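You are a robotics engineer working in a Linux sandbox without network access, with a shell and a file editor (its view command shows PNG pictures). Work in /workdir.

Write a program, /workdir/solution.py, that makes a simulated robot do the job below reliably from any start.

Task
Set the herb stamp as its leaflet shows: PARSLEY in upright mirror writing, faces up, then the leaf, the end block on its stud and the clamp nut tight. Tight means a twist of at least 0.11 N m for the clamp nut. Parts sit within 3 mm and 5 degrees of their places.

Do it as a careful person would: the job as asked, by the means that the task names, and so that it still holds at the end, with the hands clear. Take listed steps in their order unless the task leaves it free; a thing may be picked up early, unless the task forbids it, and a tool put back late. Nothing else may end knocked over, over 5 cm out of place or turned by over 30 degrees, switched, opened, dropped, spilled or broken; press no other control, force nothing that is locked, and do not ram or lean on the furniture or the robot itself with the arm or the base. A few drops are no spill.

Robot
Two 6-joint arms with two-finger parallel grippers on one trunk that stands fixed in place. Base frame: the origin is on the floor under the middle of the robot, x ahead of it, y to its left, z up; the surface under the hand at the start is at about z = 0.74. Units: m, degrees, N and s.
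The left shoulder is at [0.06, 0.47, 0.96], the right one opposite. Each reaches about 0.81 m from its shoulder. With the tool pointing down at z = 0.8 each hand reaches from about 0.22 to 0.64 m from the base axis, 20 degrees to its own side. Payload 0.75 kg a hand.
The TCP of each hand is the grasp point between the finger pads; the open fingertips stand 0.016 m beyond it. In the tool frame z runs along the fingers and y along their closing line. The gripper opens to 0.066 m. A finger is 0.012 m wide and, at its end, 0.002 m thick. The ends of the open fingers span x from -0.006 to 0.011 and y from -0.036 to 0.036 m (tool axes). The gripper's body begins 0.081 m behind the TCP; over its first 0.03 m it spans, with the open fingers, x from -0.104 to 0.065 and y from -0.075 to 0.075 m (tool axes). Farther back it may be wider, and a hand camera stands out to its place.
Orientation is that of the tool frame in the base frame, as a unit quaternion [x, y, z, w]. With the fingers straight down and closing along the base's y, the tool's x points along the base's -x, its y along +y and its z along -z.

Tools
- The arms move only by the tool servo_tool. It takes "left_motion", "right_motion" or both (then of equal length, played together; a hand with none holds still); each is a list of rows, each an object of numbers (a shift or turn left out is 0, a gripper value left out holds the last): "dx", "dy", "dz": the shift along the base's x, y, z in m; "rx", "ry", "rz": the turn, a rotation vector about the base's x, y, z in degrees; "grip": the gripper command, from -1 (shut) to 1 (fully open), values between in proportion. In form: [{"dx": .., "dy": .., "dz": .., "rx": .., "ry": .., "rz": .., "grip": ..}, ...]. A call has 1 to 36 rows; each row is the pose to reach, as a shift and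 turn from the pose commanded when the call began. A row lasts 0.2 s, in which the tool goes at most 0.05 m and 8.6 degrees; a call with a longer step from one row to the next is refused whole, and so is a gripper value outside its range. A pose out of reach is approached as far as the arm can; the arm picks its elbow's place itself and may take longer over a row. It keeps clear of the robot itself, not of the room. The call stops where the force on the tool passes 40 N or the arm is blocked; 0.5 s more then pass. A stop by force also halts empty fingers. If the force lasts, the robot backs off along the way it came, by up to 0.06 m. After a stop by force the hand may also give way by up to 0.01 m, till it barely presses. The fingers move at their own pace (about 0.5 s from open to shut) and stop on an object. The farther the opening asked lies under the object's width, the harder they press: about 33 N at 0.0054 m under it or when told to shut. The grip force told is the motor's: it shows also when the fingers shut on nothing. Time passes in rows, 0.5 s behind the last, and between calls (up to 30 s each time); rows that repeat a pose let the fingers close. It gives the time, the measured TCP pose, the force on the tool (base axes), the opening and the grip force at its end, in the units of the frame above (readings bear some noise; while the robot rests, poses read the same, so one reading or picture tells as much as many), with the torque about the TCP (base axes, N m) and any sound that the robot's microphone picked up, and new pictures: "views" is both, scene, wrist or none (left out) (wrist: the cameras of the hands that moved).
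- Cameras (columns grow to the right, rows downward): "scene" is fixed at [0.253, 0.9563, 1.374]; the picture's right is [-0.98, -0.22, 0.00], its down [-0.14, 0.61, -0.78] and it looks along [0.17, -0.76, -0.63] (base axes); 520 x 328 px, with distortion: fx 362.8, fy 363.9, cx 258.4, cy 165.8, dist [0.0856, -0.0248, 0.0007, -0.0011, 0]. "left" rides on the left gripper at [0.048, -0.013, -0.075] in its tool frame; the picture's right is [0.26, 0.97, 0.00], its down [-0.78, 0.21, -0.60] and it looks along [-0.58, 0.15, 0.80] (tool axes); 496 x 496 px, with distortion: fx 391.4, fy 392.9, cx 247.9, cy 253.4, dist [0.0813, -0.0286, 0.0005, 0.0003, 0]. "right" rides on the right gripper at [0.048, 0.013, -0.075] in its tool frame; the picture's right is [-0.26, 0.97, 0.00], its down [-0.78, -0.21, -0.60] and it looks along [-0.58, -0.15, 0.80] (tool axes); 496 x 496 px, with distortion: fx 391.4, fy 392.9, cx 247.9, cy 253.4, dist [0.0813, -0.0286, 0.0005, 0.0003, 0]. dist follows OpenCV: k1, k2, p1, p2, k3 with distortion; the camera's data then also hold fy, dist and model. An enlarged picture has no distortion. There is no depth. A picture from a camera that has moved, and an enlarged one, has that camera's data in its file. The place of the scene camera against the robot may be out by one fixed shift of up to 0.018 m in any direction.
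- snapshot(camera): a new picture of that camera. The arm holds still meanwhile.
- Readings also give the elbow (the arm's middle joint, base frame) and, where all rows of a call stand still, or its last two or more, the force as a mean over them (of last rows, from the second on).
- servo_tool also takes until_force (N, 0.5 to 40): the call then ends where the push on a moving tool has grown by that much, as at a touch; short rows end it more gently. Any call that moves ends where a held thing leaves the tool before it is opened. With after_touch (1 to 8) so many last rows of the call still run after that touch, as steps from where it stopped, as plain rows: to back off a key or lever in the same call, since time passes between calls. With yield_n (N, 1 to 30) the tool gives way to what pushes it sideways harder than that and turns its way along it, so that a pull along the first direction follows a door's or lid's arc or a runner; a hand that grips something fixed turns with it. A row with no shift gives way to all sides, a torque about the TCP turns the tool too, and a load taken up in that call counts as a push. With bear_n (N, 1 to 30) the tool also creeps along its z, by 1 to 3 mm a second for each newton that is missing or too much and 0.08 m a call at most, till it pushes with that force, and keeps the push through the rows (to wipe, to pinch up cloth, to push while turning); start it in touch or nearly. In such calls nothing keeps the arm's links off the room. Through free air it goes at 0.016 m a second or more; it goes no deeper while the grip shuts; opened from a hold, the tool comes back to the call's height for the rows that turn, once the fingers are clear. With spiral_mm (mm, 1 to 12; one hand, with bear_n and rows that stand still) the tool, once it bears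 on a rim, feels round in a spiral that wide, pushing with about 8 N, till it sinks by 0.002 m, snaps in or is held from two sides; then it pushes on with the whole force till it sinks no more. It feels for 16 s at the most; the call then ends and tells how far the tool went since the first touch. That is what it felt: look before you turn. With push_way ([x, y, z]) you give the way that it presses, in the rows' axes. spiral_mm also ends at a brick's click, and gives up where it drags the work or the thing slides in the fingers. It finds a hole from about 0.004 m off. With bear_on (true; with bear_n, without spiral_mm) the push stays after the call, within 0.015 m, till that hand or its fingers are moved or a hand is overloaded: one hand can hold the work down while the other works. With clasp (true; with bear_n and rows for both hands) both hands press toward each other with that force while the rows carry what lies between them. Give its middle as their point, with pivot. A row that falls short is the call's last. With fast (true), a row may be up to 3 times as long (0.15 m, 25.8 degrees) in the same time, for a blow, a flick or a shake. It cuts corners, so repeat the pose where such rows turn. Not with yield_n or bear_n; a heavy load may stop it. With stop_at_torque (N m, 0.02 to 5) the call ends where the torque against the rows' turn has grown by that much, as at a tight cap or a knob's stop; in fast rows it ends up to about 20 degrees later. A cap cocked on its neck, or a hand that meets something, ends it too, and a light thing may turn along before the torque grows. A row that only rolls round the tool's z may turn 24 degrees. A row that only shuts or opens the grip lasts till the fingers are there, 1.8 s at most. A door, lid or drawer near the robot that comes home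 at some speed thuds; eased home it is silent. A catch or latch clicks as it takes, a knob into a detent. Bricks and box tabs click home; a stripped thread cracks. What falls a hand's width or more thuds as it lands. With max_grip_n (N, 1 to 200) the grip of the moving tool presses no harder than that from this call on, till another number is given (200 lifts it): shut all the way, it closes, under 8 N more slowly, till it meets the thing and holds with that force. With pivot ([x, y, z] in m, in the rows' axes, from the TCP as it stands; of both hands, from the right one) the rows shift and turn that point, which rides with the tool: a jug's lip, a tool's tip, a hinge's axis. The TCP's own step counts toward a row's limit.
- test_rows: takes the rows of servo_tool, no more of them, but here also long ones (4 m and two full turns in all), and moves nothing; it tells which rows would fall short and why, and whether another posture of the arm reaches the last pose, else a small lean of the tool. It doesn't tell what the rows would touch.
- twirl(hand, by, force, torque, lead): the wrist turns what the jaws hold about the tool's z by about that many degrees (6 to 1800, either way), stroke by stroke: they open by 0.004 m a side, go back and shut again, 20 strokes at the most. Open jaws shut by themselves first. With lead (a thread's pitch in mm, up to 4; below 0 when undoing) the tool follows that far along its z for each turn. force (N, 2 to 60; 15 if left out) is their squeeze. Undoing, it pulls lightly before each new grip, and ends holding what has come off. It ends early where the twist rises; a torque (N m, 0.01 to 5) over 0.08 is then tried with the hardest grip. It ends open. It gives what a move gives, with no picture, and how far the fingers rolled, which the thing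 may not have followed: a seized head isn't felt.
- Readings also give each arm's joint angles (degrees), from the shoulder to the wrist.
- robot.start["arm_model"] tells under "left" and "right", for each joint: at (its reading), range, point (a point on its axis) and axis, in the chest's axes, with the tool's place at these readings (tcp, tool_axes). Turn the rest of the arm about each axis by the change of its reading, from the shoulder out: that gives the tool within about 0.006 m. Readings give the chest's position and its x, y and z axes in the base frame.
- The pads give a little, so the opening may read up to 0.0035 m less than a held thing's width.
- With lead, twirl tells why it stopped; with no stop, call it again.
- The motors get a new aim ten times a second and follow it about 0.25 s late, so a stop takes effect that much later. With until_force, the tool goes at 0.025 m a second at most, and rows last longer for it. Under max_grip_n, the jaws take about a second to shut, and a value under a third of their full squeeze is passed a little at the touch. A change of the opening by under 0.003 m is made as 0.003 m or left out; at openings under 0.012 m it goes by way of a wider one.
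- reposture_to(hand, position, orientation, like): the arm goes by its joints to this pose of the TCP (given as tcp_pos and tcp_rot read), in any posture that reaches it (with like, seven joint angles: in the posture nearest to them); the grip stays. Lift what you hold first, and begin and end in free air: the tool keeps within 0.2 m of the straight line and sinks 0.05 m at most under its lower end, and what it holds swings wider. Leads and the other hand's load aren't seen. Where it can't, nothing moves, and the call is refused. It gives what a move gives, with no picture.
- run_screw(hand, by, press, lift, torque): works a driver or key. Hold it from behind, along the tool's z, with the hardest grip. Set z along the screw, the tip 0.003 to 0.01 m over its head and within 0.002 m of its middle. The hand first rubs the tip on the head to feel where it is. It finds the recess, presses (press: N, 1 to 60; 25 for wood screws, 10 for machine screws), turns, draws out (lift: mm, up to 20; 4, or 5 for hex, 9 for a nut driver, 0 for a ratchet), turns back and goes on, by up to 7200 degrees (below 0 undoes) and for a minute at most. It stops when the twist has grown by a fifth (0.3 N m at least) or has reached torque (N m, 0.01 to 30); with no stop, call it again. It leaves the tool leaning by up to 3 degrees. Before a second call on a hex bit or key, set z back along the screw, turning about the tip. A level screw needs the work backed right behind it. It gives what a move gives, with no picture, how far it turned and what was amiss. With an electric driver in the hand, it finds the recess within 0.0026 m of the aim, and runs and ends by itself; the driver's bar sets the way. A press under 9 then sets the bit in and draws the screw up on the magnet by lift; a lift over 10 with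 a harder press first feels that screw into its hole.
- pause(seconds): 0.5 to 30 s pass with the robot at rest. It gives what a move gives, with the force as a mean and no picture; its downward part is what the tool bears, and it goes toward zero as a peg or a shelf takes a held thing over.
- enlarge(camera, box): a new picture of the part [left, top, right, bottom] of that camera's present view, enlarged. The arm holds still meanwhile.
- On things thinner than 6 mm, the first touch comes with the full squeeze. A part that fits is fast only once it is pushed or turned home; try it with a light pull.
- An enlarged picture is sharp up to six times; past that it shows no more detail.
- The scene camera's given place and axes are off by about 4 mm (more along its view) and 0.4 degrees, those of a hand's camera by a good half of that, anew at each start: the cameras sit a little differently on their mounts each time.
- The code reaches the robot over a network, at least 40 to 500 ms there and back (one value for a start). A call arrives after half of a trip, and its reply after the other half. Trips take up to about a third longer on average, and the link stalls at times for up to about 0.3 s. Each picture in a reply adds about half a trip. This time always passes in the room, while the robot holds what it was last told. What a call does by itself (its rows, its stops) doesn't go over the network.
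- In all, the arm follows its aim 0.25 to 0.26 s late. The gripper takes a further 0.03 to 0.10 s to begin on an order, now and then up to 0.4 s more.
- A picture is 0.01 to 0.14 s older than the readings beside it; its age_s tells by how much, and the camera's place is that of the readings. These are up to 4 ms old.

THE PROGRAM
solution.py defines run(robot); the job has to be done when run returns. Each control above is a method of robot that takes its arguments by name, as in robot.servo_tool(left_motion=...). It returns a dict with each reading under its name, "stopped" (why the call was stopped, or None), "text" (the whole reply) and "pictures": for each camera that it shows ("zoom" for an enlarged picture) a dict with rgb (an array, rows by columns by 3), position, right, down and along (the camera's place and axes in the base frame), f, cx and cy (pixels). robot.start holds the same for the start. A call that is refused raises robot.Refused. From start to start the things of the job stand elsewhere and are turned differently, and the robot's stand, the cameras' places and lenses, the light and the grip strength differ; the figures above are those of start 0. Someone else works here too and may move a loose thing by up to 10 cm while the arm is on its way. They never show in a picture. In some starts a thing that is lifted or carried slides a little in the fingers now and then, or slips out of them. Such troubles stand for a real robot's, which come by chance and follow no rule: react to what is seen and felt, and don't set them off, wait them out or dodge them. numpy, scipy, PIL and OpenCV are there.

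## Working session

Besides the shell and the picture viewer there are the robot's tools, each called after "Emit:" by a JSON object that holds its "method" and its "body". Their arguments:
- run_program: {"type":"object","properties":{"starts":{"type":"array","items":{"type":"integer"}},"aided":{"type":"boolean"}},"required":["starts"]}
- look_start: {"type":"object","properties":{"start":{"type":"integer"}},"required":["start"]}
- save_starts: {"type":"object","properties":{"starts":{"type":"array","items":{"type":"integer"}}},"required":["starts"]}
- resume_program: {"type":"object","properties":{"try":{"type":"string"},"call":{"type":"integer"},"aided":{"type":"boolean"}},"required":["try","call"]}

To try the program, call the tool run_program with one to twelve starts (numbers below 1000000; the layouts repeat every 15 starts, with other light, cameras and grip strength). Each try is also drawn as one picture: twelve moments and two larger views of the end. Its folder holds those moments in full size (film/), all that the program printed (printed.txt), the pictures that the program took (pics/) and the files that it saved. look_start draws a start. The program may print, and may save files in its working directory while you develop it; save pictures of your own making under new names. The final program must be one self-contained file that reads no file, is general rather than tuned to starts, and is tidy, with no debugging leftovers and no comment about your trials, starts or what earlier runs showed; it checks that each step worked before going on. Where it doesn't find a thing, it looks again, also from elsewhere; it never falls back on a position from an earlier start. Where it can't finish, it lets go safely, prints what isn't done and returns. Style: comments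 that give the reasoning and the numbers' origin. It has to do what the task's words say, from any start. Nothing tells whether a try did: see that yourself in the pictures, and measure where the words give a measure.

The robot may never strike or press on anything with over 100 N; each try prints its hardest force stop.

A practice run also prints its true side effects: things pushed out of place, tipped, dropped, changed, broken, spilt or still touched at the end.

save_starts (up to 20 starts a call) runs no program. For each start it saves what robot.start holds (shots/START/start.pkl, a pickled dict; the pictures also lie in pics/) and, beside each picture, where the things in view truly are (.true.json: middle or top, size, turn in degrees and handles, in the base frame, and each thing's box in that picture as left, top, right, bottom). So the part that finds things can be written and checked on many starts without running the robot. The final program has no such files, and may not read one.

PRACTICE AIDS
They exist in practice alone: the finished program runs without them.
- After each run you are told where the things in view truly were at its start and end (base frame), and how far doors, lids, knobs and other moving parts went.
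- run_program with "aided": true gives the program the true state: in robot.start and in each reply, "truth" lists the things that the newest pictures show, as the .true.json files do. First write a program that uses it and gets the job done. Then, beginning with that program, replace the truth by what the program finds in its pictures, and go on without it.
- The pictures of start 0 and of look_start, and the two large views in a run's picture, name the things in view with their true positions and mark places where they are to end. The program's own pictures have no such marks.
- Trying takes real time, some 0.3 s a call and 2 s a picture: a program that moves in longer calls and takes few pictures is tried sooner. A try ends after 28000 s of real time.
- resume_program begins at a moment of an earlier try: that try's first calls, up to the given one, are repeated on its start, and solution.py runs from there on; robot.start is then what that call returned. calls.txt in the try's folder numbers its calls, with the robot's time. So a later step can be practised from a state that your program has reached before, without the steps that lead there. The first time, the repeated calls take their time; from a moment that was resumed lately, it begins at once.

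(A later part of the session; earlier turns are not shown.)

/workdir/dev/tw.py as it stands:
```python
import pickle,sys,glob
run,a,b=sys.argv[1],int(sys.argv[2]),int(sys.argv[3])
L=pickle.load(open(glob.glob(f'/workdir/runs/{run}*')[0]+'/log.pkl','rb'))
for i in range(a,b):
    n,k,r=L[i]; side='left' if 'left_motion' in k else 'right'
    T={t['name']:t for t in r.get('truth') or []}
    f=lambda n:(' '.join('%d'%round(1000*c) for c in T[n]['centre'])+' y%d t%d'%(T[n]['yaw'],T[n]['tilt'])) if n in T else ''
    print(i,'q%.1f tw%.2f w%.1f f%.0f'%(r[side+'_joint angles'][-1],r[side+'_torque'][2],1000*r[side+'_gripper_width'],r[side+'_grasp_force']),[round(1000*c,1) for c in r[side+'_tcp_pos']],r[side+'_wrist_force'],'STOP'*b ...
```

```bash
cd /workdir; cat src/90_job*
```

```text
# ---------------------------------------------------------------------------------------------
# Looking about, and handling things
# ---------------------------------------------------------------------------------------------

class Worker:
    def __init__(self, robot):
        self.hands = [Hand(robot, side) for side in ("left", "right")]
        self.bench, self.calibration = Bench(), Calibration(self.hands)
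        self.planner = Planner(self.bench, self.hands)
        # By how much the pads give, as read on the last block.
        self.give = 1.0

    def park(self, hand):
        """Takes the hand out of the other's way and out of its sight."""
        place = tool((260, np.sign(hand.shoulder[1]) * 600, HIGH), 0)
        if np.linalg.norm(hand.pose[:3, 3] - place[:3, 3]) > 40:
            hand.travel(place)

    def travel(self, hand, target, opening=None):
        for other in self.hands:
            if other is not hand:
                self.park(other)
        hand.travel(target, opening)

    def look_over(self, near, radius, height, hands=None):
        """Pictures that together show the table within radius of that point."""
        shots = []
        for hand, pose in self.planner.lookouts(near, radius, height, hands or self.hands):
            self.travel(hand, pose, FULL_OPENING)
            shots.append((hand, hand.shoot()))
        return shots

    def calibrate(self, shots):
        for hand, shot in shots:
            view = hand.develop(shot)
            for fit in self.bench.standing(view):
                self.calibration.add(view, fit, self.bench.blocks[fit.shape.name])
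        if shots and self.calibration.sightings:
            self.calibration.solve()

    def more_landmarks(self, hand):
        """A hand that has seen too few blocks to know its tilt also looks at the nearest ones."""
        places = sorted(self.calibration.places.values(), key=lambda place: flat_distance(place, hand.shoulder))
        if not places or np.diag(hand.offset_doubt)[3:5].max() < 0.9 ** 2:
            return []
        return self.look_over(np.mean(places[:4], axis=0), 190, HIGH, [hand])

    def survey(self, height):
        """Finds everything on the table. The first time, it also calibrates cameras and arms."""
        bench, shots = self.bench, self.look_over(MIDDLE, WHOLE, height)
        if bench.floor is None:
            for hand in self.hands:
                hand.calibrate_camera([shot for taker, shot in shots if taker is hand])
            self.calibrate(shots)
            for hand in self.hands:
                self.calibrate(self.more_landmarks(hand))
        views = [hand.develop(shot) for hand, shot in shots]
        for name in bench.in_pockets:
            bench.find(bench.blocks[name], views, MIDDLE, WHOLE, (STANDING,))
        loose = [thing for thing in (bench.holder, *bench.parts) if not thing.in_place]
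        # All that stands is found first, so that none of it is taken for something fallen.
        loose = [thing for thing in loose if not bench.find(thing, views, MIDDLE, WHOLE, (STANDING,))]
        for thing in loose:
            thing.lost = True
        # Fallen blocks look alike, so one that was seen lying keeps its name while it lies there.
        for thing in loose:
            if thing.pose is not None and not thing.upright:
                bench.find(thing, views, thing.middle, 30, (FALLEN,))
        for thing in loose:
            # Much can pass for a fallen thing, so one is believed only as far off as it can have tumbled.
            if thing.lost:
                bench.find(thing, views, *((MIDDLE, WHOLE) if thing.pose is None else (thing.middle, 280)), (FALLEN,))
        if bench.floor is None:
            bench.find_thumb_nuts(views)
        bench.floor = Floor(views, bench.known())

    def seek(self, thing):
        """Looks for a thing round where it was, and then all over the table."""
        print("Looking for the", thing.name)
        views, postures = [], (STANDING, FALLEN)
        for radius, height in ((130, HIGH - 25), (200, HIGH)) * (thing.pose is not None):
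            views += [hand.develop(shot) for hand, shot in self.look_over(thing.middle, radius, height)]
            if self.bench.find(thing, views, thing.middle, radius, postures):
                return
            postures = (STANDING, FALLEN, LEANING)
        for height in (HIGH - 25, HIGH + 15):
            self.survey(height)
            if not thing.lost:
                return
        raise Defeat(f"the {thing.name} is nowhere to be seen")

    def watch(self, hand, thing, radius, view=None):
        """Looks at the thing from where the hand is."""
        view = view or hand.look()
        if not self.bench.follow(view, thing, radius, hand.screens):
            thing.lost = True
            raise Trouble(f"the {thing.name} is not where it was")

    def watch_again(self, hand, thing, radius, view=None):
        """The same, for a move that was planned on the thing's being within radius of its place."""
        before = thing.pose
        self.watch(hand, thing, radius, view)
        if np.linalg.norm(apply(before, thing.corners) - thing.box(), axis=1).max() > 2 * radius:
            raise Trouble(f"the {thing.name} lies otherwise than it seemed to")

    def take(self, thing, grasp):
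        hand = grasp.hand
        self.planner.failed.append(grasp.pose(thing))
        self.travel(hand, backed(grasp.pose(thing), HOVER), grasp.opening)
        self.watch_again(hand, thing, 12)
        hand.go(backed(grasp.pose(thing), 30), grasp.pose(thing), pace=12)
        self.watch_again(hand, thing, 5)
        hand.close_in(grasp.pose(thing), (6 if thing.shape is HOLDER else 1.6, 2.5, 2.0))
        hand.shut()
        give = grasp.width - hand.opening
        if not -3.0 < give < 3.8:
            raise Trouble(f"the fingers missed the {thing.name}")
        if isinstance(thing.shape, Block):
            self.give = give
        # Across its flutes, the clamp nut is up to 0.9 mm narrower; a thumb nut is 2 mm wider than it.
        if thing.shape is NUT and give < self.give - 0.7 and not self.bench.at_holder(thing, 8):
            self.bench.note_thumb_nut(thing.pose)
            thing.lost = True
            raise Trouble("that was a thumb nut")
        self.planner.failed.pop()
        # The fingers have turned the thing square and pushed it into the middle.
        place = apply(inverse(hand.pose), thing.pose[:3, 3]) * (1, 0, 1) + grasp.hold[:3, 3] * EY
        hand.held, hand.hold, hand.grasp = thing, frame(grasp.hold[:3, :3], place), grasp

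    def look_at_held(self, hand):
        """Measures how the thing sits in the fingers, where it may have slid by some millimetres.
        If the picture doesn't tell, the last measure stands."""
        thing, view = hand.held, hand.look()
        if hand.empty:
            raise Trouble(f"the {thing.name} has slipped out")
        axes = np.kron(np.eye(2), hand.pose[:3, :3])
        slack = axes @ np.diag(np.square([4, 0.7, 4, 0.7, 5, 0.7])) @ axes.T
        fit = track(view, thing.model, hand.pose @ hand.hold, slack, 8)
        if fit.borne_out:
            hand.hold = inverse(hand.pose) @ fit.pose
        return view

    def let_go(self, hand):
        """The arm is first aimed at where it is, so that it doesn't spring on as the fingers open."""
        hand.move(hand.pose)
        thing, hand.held = hand.held, None
        thing.pose = settled(thing.shape, hand.pose @ hand.hold)
        hand.back_off(hand.grasp.opening)

    def put_down(self, hand, place):
        thing, planned = hand.held, place @ inverse(hand.hold)
        self.travel(hand, hand.raised(planned))
        self.look_at_held(hand)
        place = standing_at(thing.shape, planned @ hand.hold, middle_of(thing.shape, place)[:2])
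        # The arm's height is known to within 8 mm. The lowest thing that can be in the way is 12 mm high.
        hand.go(shift(z=-3) @ place @ inverse(hand.hold), pace=10)
        if (hand.pose @ hand.hold)[2, 3] - place[2, 3] > 10:
            self.planner.taken.append(place[:2, 3])
            raise Trouble(f"something lies where the {thing.name} was to go")
        self.let_go(hand)
        if thing.model is BARE_BLOCK:
            # Only now can its glyph be read, and that from above.
            thing.lost = True
        else:
            self.watch(hand, thing, 8)


# ---------------------------------------------------------------------------------------------
# The job
# ---------------------------------------------------------------------------------------------

class Job(Worker):
    # The nut's strokes use the last joint's range, but for 10 degrees at each end.
    stroke_end, nut_opening = JOINT_HIGH[5] - 10, 2 * NUT.radius + 12
    # What the last joint's own friction adds to a twist's reading, as read with open fingers.
    joint_twist = 0.035

    def __init__(self, robot):
        super().__init__(robot)
        # The hand that sets, and whether the stamp has been looked over since it was last touched.
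        self.setter, self.checked = None, False
        # The twist that the nut took in each grip since it met its seat.
        self.twists = []

    def awkward(self, hand):
        return awkwardness(hand, self.bench.holder.pose[:2, 3], heading(self.bench.holder.pose[:3, 0]))

    def choose_setter(self):
        """The hand that does the setting is the one for which the least has to be moved."""
        def toil(hand):
            drag = self.planner.dragging(hand)[0] if self.awkward(hand) > 0 else 0
            return 0.4 * drag + 100 * sum(beyond_reach(hand, part.middle[:2]) > 25 for part in self.bench.parts)
        self.setter = min(self.hands, key=toil)

    def ferry(self, thing, keep_off=()):
        """Brings a part to a free spot, upright and turned so that the setter can take it."""
        grasp, end = self.planner.ferrying(thing, self.setter, keep_off)
        if grasp is None:
            raise Defeat(f"the {thing.name} is out of reach")
        self.checked &= not self.bench.at_holder(thing, 8)
        self.take(thing, grasp)
        self.put_down(grasp.hand, end @ grasp.hold)

    def bring_holder(self):
        """The holder is too heavy to lift at arm's length, so it is drawn over the table."""
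        holder, (_, grasp, path, in_the_way) = self.bench.holder, self.planner.dragging(self.setter)
        if grasp is None:
            raise Defeat("the holder is out of reach")
        for part in in_the_way:
            self.ferry(part, [apply(pose, (x, 0, 0))[:2] for pose in path for x in range(-100, 101, 20)])
        self.take(holder, grasp)
        hand, rise = grasp.hand, shift(z=holder.pose[2, 3] - path[0][2, 3] + 0.5)
        self.checked = False
        hand.go(*[rise @ pose @ inverse(hand.hold) for pose in path[2::2]], pace=10)
        self.let_go(hand)
        self.watch(hand, holder, 12)

    def inspect(self):
        """Looks over the stamp. A part that isn't seen in its place is looked at from elsewhere."""
        hand, bench, views = self.setter, self.bench, []
        # A covered part can't be seen, and is kept where it was seen before.
        doubtful = [part for part in bench.parts if part.in_place and not bench.covered(part)]
        for x, radius in ((-55, 12), (-100, 5), (20, 5)):
            lookout = bench.holder.pose @ tool((x, 0, 105), 0)
            if hand.spare(lookout) > 1.5:
                self.travel(hand, lookout, FULL_OPENING)
                views.append(hand.look())
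                self.watch(hand, bench.holder, radius, views[-1])
                doubtful = [part for part in doubtful if not bench.sits(views[-1], part)]
                if not doubtful:
                    break
        self.checked = True
        if doubtful:
            # Whatever was set after it has to come out again.
            for part in bench.parts[bench.parts.index(doubtful[0]):]:
                part.in_place = False
            for part in doubtful:
                part.lost = not any(bench.follow(view, part, 8) for view in views)
            raise Trouble(f"the {doubtful[0].name} is not in its place")

    # --- Putting parts in. Poses are the held part's, in the holder's axes. ---

    def hold_at(self, *places, **options):
        hand = self.setter
        hand.go(*[self.bench.holder.pose @ place @ inverse(hand.hold) for place in places], **options)
        return self.held_at()

    def held_at(self):
        return (inverse(self.bench.holder.pose) @ self.setter.pose @ self.setter.hold)[:3, 3]

    def watch_holder(self, radius):
        """Part and holder are measured in the same picture, so the arm's errors drop out."""
        hand, bench = self.setter, self.bench
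        view = self.look_at_held(hand)
        self.watch_again(hand, bench.holder, radius, view)
        if isinstance(hand.held.shape, Block) and not bench.follow_row(view, radius, hand.screens):
            raise Trouble("the row is not where it was")

    def line_up(self, place, tolerance):
        """Carries the held part over the holder and lowers it to that pose."""
        hand, holder = self.setter, self.bench.holder
        self.travel(hand, hand.raised(holder.pose @ place @ inverse(hand.hold)))
        self.watch_holder(8)
        if angle_between(hand.hold[:3, 2], -EZ) > (6 if hand.held.shape is NUT else 14):
            raise Trouble(f"the {hand.held.name} has turned in the fingers")
        self.hold_at(place, pace=12)
        self.watch_holder(3)
        hand.close_in(holder.pose @ place @ inverse(hand.hold), tolerance)

    def set_block(self, block):
        """The channel leaves 0.4 mm a side, less than the arm is sure of. So the block goes in
        aslant: its low edge first, then sideways against the wall, then upright. That is done
        7 mm short of its place; it is then slid up against the row."""
        def place(x, y, z, roll=0):
            return block.seat @ frame(turn(EX * roll), (x, y, z))

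        depth = HOLDER.rim - HOLDER.floor
        self.line_up(place(-7, 1.8, depth + 4, 9), (2.5, 1.2, 2.0))
        for sweep in (2.0, 4.0):
            self.hold_at(place(-7, 1.8, depth + 2, 9), place(-7, 1.8, depth - 1.8, 9), pace=3, touching=True)
            self.hold_at(place(-7, -sweep, depth - 2.5, 9), place(-7, -sweep, 3, 4), place(-7, 0, 0.5),
                         pace=2, touching=True)
            self.look_at_held(self.setter)
            if self.held_at()[2] < HOLDER.floor + depth / 2:
                break
        else:
            raise Trouble(f"the {block.name} stays on the rim")
        # Across its own line the arm pushes with only 0.35 N per mm, and a wall's rub holds the
        # block back. So it is wagged, and aimed ever farther till it has closed up the row.
        short = np.inf
        for beyond in (2, 4, 7, 11, 15):
            wag = [place(beyond, y, 2) for y in (1, -1, 0)]
            before, short = short, block.seat[0, 3] - self.hold_at(*wag, pace=2, touching=True)[0]
            if short < 0.2 or before - 0.3 < short < 1:
                break
        # A pressed row is a spring, which would throw the block over as the fingers open.
        self.hold_at(*[place(0, y, 0.5) for y in (0.7, -0.7, 0)], pace=2, touching=True)

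    def set_on_stud(self, part):
        """The hole leaves under a millimetre. If the part lands on the stud's top, it is rubbed
        round on it in growing circles, pressed by the arm's springiness, till it sinks."""
        entry = shift(*part.seat[:2, 3], HOLDER.stud_top)
        self.line_up(shift(z=3) @ entry, (0.8, 0.8, 2.0))
        pressed = shift(z=-4.5) @ entry
        for radius in (0, 1.0, 1.6, 2.4, 3.2):
            circle = [shift(*turn(EZ * angle) @ (radius, 0, 0)) @ pressed for angle in range(0, 361, 45) if radius]
            miss = self.hold_at(*circle, pressed, pace=0.9 if radius else 2, touching=True) - entry[:3, 3]
            # The nut sinks 3 mm before its thread begins.
            if miss[2] < -1.8:
                return
            pressed = shift(*np.clip(-miss[:2], -2.5, 2.5)) @ pressed
        raise Trouble(f"the {part.name} doesn't go on the stud")

    def set_end_block(self, part):
        """It is let down till the fingertips meet the rim; the stud guides it the rest of the way."""
        self.set_on_stud(part)
        for twists in ((0,), (2, -2, 0), (4, -4, 0)):
            places = [shift(z=2.5) @ part.seat @ frame(turn(EZ * twist)) for twist in twists]
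            if self.hold_at(*places, pace=3, touching=True)[2] < HOLDER.rim - 1:
                return
        # The row may be too long, so its last block is set and pushed up once more.
        self.bench.blocks["leaf"].in_place = False
        raise Trouble("the end block stays on the rim")

    def set_part(self, part, grasp):
        hand = self.setter
        self.take(part, grasp)
        self.checked = False
        if part.shape is NUT:
            # It is round, so it can go on with the camera looking along the holder.
            hand.hold[:3, :3] = DOWN
            self.set_on_stud(part)
            # The rubbing has left the joints strained, and the hand would creep up or down.
            hand.go(shift(z=-1) @ hand.pose)
            part.pose, hand.held = shift(*apply(hand.pose, hand.hold[:3, 3])), None
            self.tighten()
            return
        (self.set_end_block if part.shape is END_BLOCK else self.set_block)(part)
        self.let_go(hand)
        part.in_place = True

    # --- The nut ---

    def grip_nut(self):
        """Takes the nut on its stud in line with the last joint, the fingertips 5 mm over the end block."""
        hand, nut, holder = self.setter, self.bench.nut, self.bench.holder
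        self.watch(hand, nut, 5)
        if not self.bench.on_stud(nut):
            raise Trouble("the clamp nut is off its stud")
        # Each stroke drags the holder a little, and the nut tells by how much.
        drag = (nut.pose - holder.pose @ nut.seat)[:2, 3]
        self.bench.note(holder, Fit(HOLDER, shift(*drag) @ holder.pose))
        height = (holder.pose @ nut.seat)[2, 3] + 5 + TIP_NEAR[2]
        target = tool((*nut.pose[:2, 3], height), yaw_of(hand.pose)) @ shift(x=-1)
        hand.close_in(target, (1.3, 2.0, 1.8))
        hand.shut()
        if hand.opening < 2 * NUT.radius - 5:
            raise Trouble("the fingers missed the clamp nut")

    def run_down(self):
        """Turns the nut to its seat, which takes 6.4 turns. The fingers open only a little between
        the strokes, so that they pass the leaf."""
        hand, nut = self.setter, self.bench.nut
        for _ in range(12):
            # A stroke brings it down by 1.1 mm, and its height is seen to about 2 mm. Near its seat
            # the stop is set finer, as a weak grip slips round the flutes at 0.15 N m.
            near_seat = (inverse(self.bench.holder.pose @ nut.seat) @ nut.pose)[2, 3] < 3.5
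            if hand.roll(self.stroke_end, sink=2.0, stop_at_torque=0.1 if near_seat else 0.15):
                if hand.empty:
                    raise Trouble("the fingers have lost the clamp nut")
                if near_seat:
                    return
                hand.roll(-self.stroke_end, sink=-2.0)
                raise Trouble("the clamp nut bound before it was down, and has been turned back")
            hand.grip(self.nut_opening)
            hand.roll(-self.stroke_end, sink=-2.0)
            self.grip_nut()
        raise Trouble("the clamp nut doesn't meet its seat")

    def twist_home(self):
        """After a stop the wrist turns back a little, so the last twist is made in small steps and
        measured. It is given up at the first slip, which would work the nut out of the fingers."""
        hand, readings, width = self.setter, [], self.setter.opening
        self.twists.append(0.0)
        for _ in range(8):
            roll = hand.backward(hand.command)[5] + 1.5
            if roll > JOINT_HIGH[5] or hand.roll(roll) or hand.opening < width - 0.6:
                return
            # One reading may be off by 0.04 N m, so three are averaged.
            readings.append(hand.twist - self.joint_twist)
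            twist = sum(readings[-3:]) / 3
            gain = twist - self.twists[-1]
            self.twists[-1] += max(gain, 0)
            if twist > 0.22 or gain < (0.005 if self.tight else -0.025):
                return

    @property
    def tight(self):
        """The task's 0.11 N m is passed by a good margin at first. How much a weak grip can give
        depends on how it meets the flutes, so after a few grips the reading's noise will do as one."""
        return max(self.twists, default=0) > max(0.165 - 0.01 * len(self.twists), 0.13)

    def tighten(self):
        """Begins with the nut in the fingers, on its stud."""
        self.checked = False
        if len(self.twists) > 10:
            raise Defeat(f"the clamp nut takes only {max(self.twists):.2f} N m in this grip")
        if self.twists:
            self.twist_home()
        # A nut that turns freely takes 0.025 N m.
        if not self.twists or self.twists[-1] < 0.06 and not self.tight:
            self.run_down()
            self.twist_home()
        self.setter.back_off(self.nut_opening)
        self.bench.nut.in_place = self.tight

    def tighten_again(self):
        hand, nut = self.setter, self.bench.nut
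        self.travel(hand, backed(tool(nut.middle, heading(self.bench.holder.pose[:3, 0])), HOVER), self.nut_opening)
        self.watch(hand, nut, 8)
        hand.go(tool(nut.middle + 14 * EZ, yaw_of(hand.pose)), pace=12)
        self.grip_nut()
        self.tighten()

    # --- The whole ---

    def step(self):
        """Does the next thing that is to be done, and tells whether there was any."""
        bench = self.bench
        lost = next((thing for thing in (bench.holder, *bench.parts) if thing.lost), None)
        part = next((part for part in bench.parts if not part.in_place), None)
        if lost:
            self.seek(lost)
        elif self.setter is None:
            self.choose_setter()
        elif self.awkward(self.setter) > (10 if part is bench.parts[0] else 30):
            self.bring_holder()
        elif not self.checked:
            self.inspect()
        elif part is None:
            return False
        elif bench.on_stud(bench.nut):
            if part is not bench.nut:
                raise Defeat(f"the nut is on, but the {part.name} is not in its place")
            self.tighten_again()
        elif stray := bench.stray(part):
            self.ferry(stray)
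        elif grasp := self.planner.setting_grasp(part, self.setter):
            self.set_part(part, grasp)
        else:
            self.ferry(part)
        return True

    def recover(self):
        """Empties the hands and takes them up from the table."""
        self.checked = False
        for hand in self.hands:
            thing = hand.held
            if thing and hand.empty:
                thing.pose, thing.lost, hand.held = hand.pose @ hand.hold, True, None
                # It may still hang by an edge, and would then be carried off.
                hand.grip(20)
            elif thing is self.bench.holder:
                self.let_go(hand)
                thing.lost = True
            elif thing:
                end = self.planner.ferrying(thing, self.setter, held=hand.grasp)[1]
                self.put_down(hand, thing.pose if end is None else end @ hand.grasp.hold)
            if apply(hand.pose, TIP_FAR)[2] < CARRY - 15:
                hand.back_off(min(max(hand.opening, 24) + 14, FULL_OPENING))

    def work(self):
        """Without mishaps the job takes about 35 steps."""
        troubles = 0
        for _ in range(100):
            try:
                if troubles:
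                    self.recover()
                if self.bench.floor is None:
                    self.survey(HIGH)
                elif not self.step():
                    return
                troubles = 0
            except Trouble as trouble:
                print("Trouble:", trouble)
                troubles += 1
                if troubles > 7 or sum(hand.bumps for hand in self.hands) > 4:
                    raise Defeat(str(trouble)) from trouble
        raise Defeat("too much went wrong")

    def withdraw(self):
        for _ in range(3):
            try:
                self.recover()
                for hand in self.hands:
                    self.park(hand)
                return
            except Trouble as trouble:
                print("Trouble:", trouble)


def run(robot):
    job = Job(robot)
    try:
        job.work()
        print(f"The stamp is set, and the clamp nut took a twist of {max(job.twists):.2f} N m.")
    except Defeat as defeat:
        print(f"Not done, as {defeat}. Still to be set:",
              ", ".join(part.name for part in job.bench.parts if not part.in_place))
    job.withdraw()
```

```bash
cd /workdir; cp -r src snap/src_043; ls runs | tail -30; cat build.py; python build.py dev 042_start213 420
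```

```text
035_start150
036_start163
036_start165
037_start158
037_start159
038_start159
039_start170
039_start171
039_start173
039_start180
040_start172
040_start179
040_start188
040_start195
041_start201
041_start202
041_start203
041_start204
041_start205
041_start206
041_start207
041_start208
042_start209
042_start210
042_start211
042_start212
042_start213
042_start214
042_start215
043_start212
"""python build.py [dev [RUN CALL]] : writes solution.py from src/"""
import glob,sys
s=''.join(open(f).read() for f in sorted(glob.glob('/workdir/src/[0-9]*.py')))
if sys.argv[1:]:
    t=open('/workdir/dev/trailer.py').read()
    if sys.argv[2:]: t=t.replace('RESUME = None','RESUME = (%r, %d)'%(glob.glob('/workdir/runs/%s*'%sys.argv[2])[0],int(sys.argv[3])))
    s+=t.replace('DROP = 0','DROP = %s'%(sys.argv[1][4:] if sys.argv[1].startswith('drop') else 0))
compile(s,'solution.py','exec'); open('/workdir/solution.py','w').write(s); print(s.count('\n'),'lines')
2412 lines
```

Emit:
{"method": "resume_program", "body": {"try": "042_start213", "call": 420, "aided": true}}

```text
start 213: the program ran to its end; ended at 1082 s after 15 calls; force stops 0; side effects: none; picture: runs/044_start213/film.png
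truly, at the start (base frame, m): stamp holder middle [0.373, -0.034, 0.758], turned 15.0 degrees; letter e block middle [0.77, 0.401, 0.755], turned 93.0 degrees; letter s block middle [0.582, 0.122, 0.755], turned 75.0 degrees; letter a block middle [0.657, 0.107, 0.755], turned 134.0 degrees; letter p block middle [0.564, 0.057, 0.755], turned 13.0 degrees; leaf block middle [0.429, 0.321, 0.755], turned -29.0 degrees; letter y block middle [0.354, 0.199, 0.755], turned 16.0 degrees; letter r block middle [0.706, 0.337, 0.755], turned -153.0 degrees; letter l block middle [0.378, 0.324, 0.755], turned -140.0 degrees; end block middle [0.399, 0.106, 0.748], turned -77.0 degrees; clamp nut middle [0.564, 0.174, 0.746], turned -60.0 degrees; letter f block middle [0.537, 0.363, 0.763], turned -90.0 degrees; letter t block middle [0.589, 0.279, 0.763], turned -90.0 degrees; letter board middle [0.589, 0.3, 0.746], turned -90.0 degrees; letter b block middle [0.641, 0.321, 0.763], turned -90.0 degrees; letter v block middle [0.641, 0.237, 0.763], turned -90.0 degrees
truly, at the end (base frame, m): stamp holder middle [0.369, 0.025, 0.758], turned 35.0 degrees; letter e block middle [0.368, 0.025, 0.763], turned 35.0 degrees; letter s block middle [0.396, 0.044, 0.763], turned 35.0 degrees; letter a block middle [0.424, 0.064, 0.763], turned 35.0 degrees; letter p block middle [0.438, 0.074, 0.763], turned 35.0 degrees; leaf block middle [0.341, 0.005, 0.763], turned 35.0 degrees; letter y block middle [0.355, 0.015, 0.763], turned 35.0 degrees; letter r block middle [0.41, 0.054, 0.763], turned 35.0 degrees; letter l block middle [0.382, 0.035, 0.763], turned 35.0 degrees; end block middle [0.311, -0.016, 0.756], turned 35.0 degrees; clamp nut middle [0.301, -0.023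, 0.77], turned -172.0 degrees; ribbon die middle [0.499, -0.56, 0.747], turned -90.0 degrees; clover die middle [0.509, -0.64, 0.747], turned -90.0 degrees; square die middle [0.514, -0.72, 0.747], turned -90.0 degrees; bridge bar middle [0.489, -0.405, 0.746], turned -87.0 degrees; piston middle [0.591, -0.605, 0.753], turned -90.0 degrees
The stamp is set, and the clamp nut took a twist of 0.20 N m.
calls 436 sim 1081 real 103 cpu 71
```

```bash
cd /workdir; cat dev/fin.py; cd dev; python fin.py 041 042 043 044 2>&1 | tail -30; python tw.py 044_start213 418 440
```

```text
import pickle,glob,sys,numpy as np
from ctx import truth_at
N=['letter %s block'%c for c in 'parsley']+['leaf block','end block','clamp nut']
X=[84.5-17*k for k in range(8)]+[-71,-83]
for d in sorted(sum((glob.glob('/workdir/runs/%s*'%a) for a in sys.argv[1:]),[])):
    try: L=pickle.load(open(d+'/log.pkl','rb'))
    except Exception: continue
    T=truth_at(L,len(L))
    P=np.array([T[n]['centre'] for n in N])*1000; H=np.array(T['stamp holder']['centre'])*1000
    a=(P[0]-P[9])[:2]; a/=np.linalg.norm(a); b=np.array([-a[1],a[0]])
    print(d[14:],' '.join('%4.1f'%v for v in (P-H)[:,:2]@a-X),'| y %.1f z %.0f yaw %.0f'%(np.abs((P-H)[:,:2]@b).max(),np.abs(P[:,2]-([763]*8+[756,770])).max(),max(abs((T[n]['yaw']-T['stamp holder']['yaw']+180)%360-180) for n in N[:9])))
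041_start201 -0.6 -0.3 -0.3 -0.7 -0.4 -0.4  0.0 -0.5  0.2 -0.4 | y 0.5 z 0 yaw 1
041_start202 -0.5 -0.5 -0.5 -0.5 -0.5 -0.5 -0.5 -2.5 -1.0 -0.0 | y 0.8 z 0 yaw 1
041_start203 -0.4 -0.5 -0.2 -0.9 -1.0 -0.5 -0.5 -0.3  0.5 -0.2 | y 0.9 z 0 yaw 1
041_start204 -1.0 -0.1 -0.6 -0.7 -0.4 -0.9 -1.4 -1.9 -0.3 -0.5 | y 0.8 z 0 yaw 0
041_start205  0.0 -0.1 -0.2 -0.3 -0.3 -0.4 -0.5 -0.6 -0.2 -0.2 | y 1.1 z 0 yaw 1
041_start206 -0.3  0.1  0.1 -0.4 -0.4 -0.4  0.0  0.0 -0.2  0.1 | y 0.7 z 0 yaw 1
041_start207 -0.5 -0.5 -0.5 -0.5 -0.5 -0.5 -0.5 -0.5  0.0  0.0 | y 1.0 z 0 yaw 0
041_start208 -0.3  0.1  0.1 -0.4  0.5 -0.0  0.0 -0.5  1.0  0.5 | y 1.2 z 0 yaw 0
042_start209  0.0 -0.2  0.5  0.2 -0.2 -0.5  0.2 -0.0 -0.2  0.6 | y 0.7 z 0 yaw 0
042_start210 -0.6 -1.0 -0.2 -0.3 -0.7 -0.8 -0.9 -1.0 -1.2 -0.0 | y 0.9 z 0 yaw 1
042_start211 -0.4 -0.4 -0.9 -0.9 -0.8 -0.8 -0.8 -1.3 -0.1 -0.2 | y 0.8 z 0 yaw 0
042_start212 -0.6 -0.9 -0.0 -0.3 -0.4 -0.5 -0.7 -0.9 -0.7  0.1 | y 0.8 z 0 yaw 1
042_start213  0.1 -0.0 -0.1 -0.1 -0.1 -0.1  0.5  0.2 -0.1 -0.1 | y 5.6 z 2 yaw 1
042_start214 -0.6 -0.3  0.2 -0.5 -0.0 -0.5 -0.2 -0.7 -0.3  0.0 | y 0.8 z 0 yaw 0
042_start215  0.7 -0.1  0.5 -0.3 -0.0  0.2  0.7  0.0  0.1  0.7 | y 1.0 z 0 yaw 1
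043_start212 -0.3 -0.6  0.1 -0.1 -0.4 -0.5  0.2 -2.0 -0.0 -0.2 | y 0.7 z 0 yaw 1
044_start213  0.1 -0.1 -0.3 -0.5 -0.1 -0.3  0.3  0.1 -0.0 -0.2 | y 0.6 z 0 yaw 0
418 q161.8 tw-0.02 w38.4 f0 [298.8, -26.2, 785.0] [-1.0, 0.6, -0.5]  | 302 -24 771 y122 t0 | 369 25 758 y36 t0
419 q161.8 tw-0.02 w38.4 f0 [298.8, -26.2, 785.1] [-0.6, 1.0, -0.7]  | 302 -24 771 y122 t0 | 369 25 758 y36 t0
420 q162.0 tw-0.05 w25.0 f23 [299.2, -26.2, 785.2] [-0.2, -0.7, 0.0]  | 302 -24 771 y121 t0 | 369 25 758 y36 t0
421 q4.7 tw0.08 w24.7 f24 [298.9, -25.2, 785.0] [0.4, 0.4, 0.8]  | 301 -23 771 y-37 t0 | 369 25 758 y36 t0
422 q-127.7 tw-0.13 w24.7 f23 [299.7, -26.1, 784.7] [0.1, -0.8, 0.2] STOP | 302 -24 770 y-170 t0 | 369 25 758 y36 t0
423 q-128.3 tw0.20 w24.7 f23 [299.6, -25.9, 784.7] [-0.5, 0.4, -0.7]  | 302 -24 770 y-170 t0 | 369 25 758 y36 t0
424 q-129.5 tw0.25 w24.7 f23 [299.6, -25.9, 784.7] [-0.3, 0.8, 0.2]  | 302 -24 770 y-171 t0 | 369 25 758 y36 t0
425 q-130.8 tw0.25 w25.0 f23 [299.5, -25.3, 784.5] [-0.5, 1.2, 0.2]  | 301 -23 770 y-171 t0 | 369 25 758 y35 t0
426 q-132.4 tw0.21 w25.0 f23 [299.8, -25.4, 784.5] [0.3, -0.7, 2.1]  | 301 -23 770 y-172 t0 | 369 25 758 y35 t0
427 q-133.4 tw0.00 w37.9 f0 [299.7, -26.6, 784.6] [1.3, -3.0, 0.3]  | 301 -23 770 y-172 t0 | 369 25 758 y35 t0
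428 q-133.0 tw0.00 w37.9 f0 [301.4, -32.0, 851.4] [1.4, -2.1, 0.1]  | 301 -23 770 y-172 t0 | 369 25 758 y35 t0
429 q-31.6 tw0.00 w55.9 f0 [255.2, -603.3, 981.8] [0.0, -0.3, 0.1]  | 301 -23 770 y-172 t0 | 369 25 758 y35 t0
430 q3.2 tw-0.07 w66.0 f0 [312.9, -19.2, 848.0] [2.9, -4.0, -1.0]  | 301 -23 770 y-172 t0 | 369 25 758 y35 t0
431 q98.7 tw-0.01 w66.0 f0 [321.6, -8.2, 846.4] [-1.1, 1.7, 0.4]  | 301 -23 770 y-172 t0 | 369 25 758 y35 t0
432 q98.7 tw-0.05 w66.0 f0 [321.7, -8.3, 846.5] [0.4, 0.7, -0.8]  | 301 -23 770 y-172 t0 | 369 25 758 y35 t0
433 q35.8 tw0.03 w66.0 f0 [353.4, 378.1, 980.2] [3.4, -1.8, -0.1]  | 301 -23 770 y-172 t0 | 369 25 758 y35 t0
434 q-32.8 tw0.04 w66.0 f0 [268.5, 594.8, 981.9] [0.3, -0.5, -0.6]  | 301 -23 770 y-172 t0 | 369 25 758 y35 t0Traceback (most recent call last):
  File "/workdir/dev/tw.py", line 8, in <module>
    print(i,'q%.1f tw%.2f w%.1f f%.0f'%(r[side+'_joint angles'][-1],r[side+'_torque'][2],1000*r[side+'_gripper_width'],r[side+'_grasp_force']),[round(1000*c,1) for c in r[side+'_tcp_pos']],r[side+'_wrist_force'],'STOP'*bool(r['stopped']),'|',f('clamp nut'),'|',f('stamp holder'))
                                        ~^^^^^^^^^^^^^^^^^^^^^^
KeyError: 'right_joint angles'
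```

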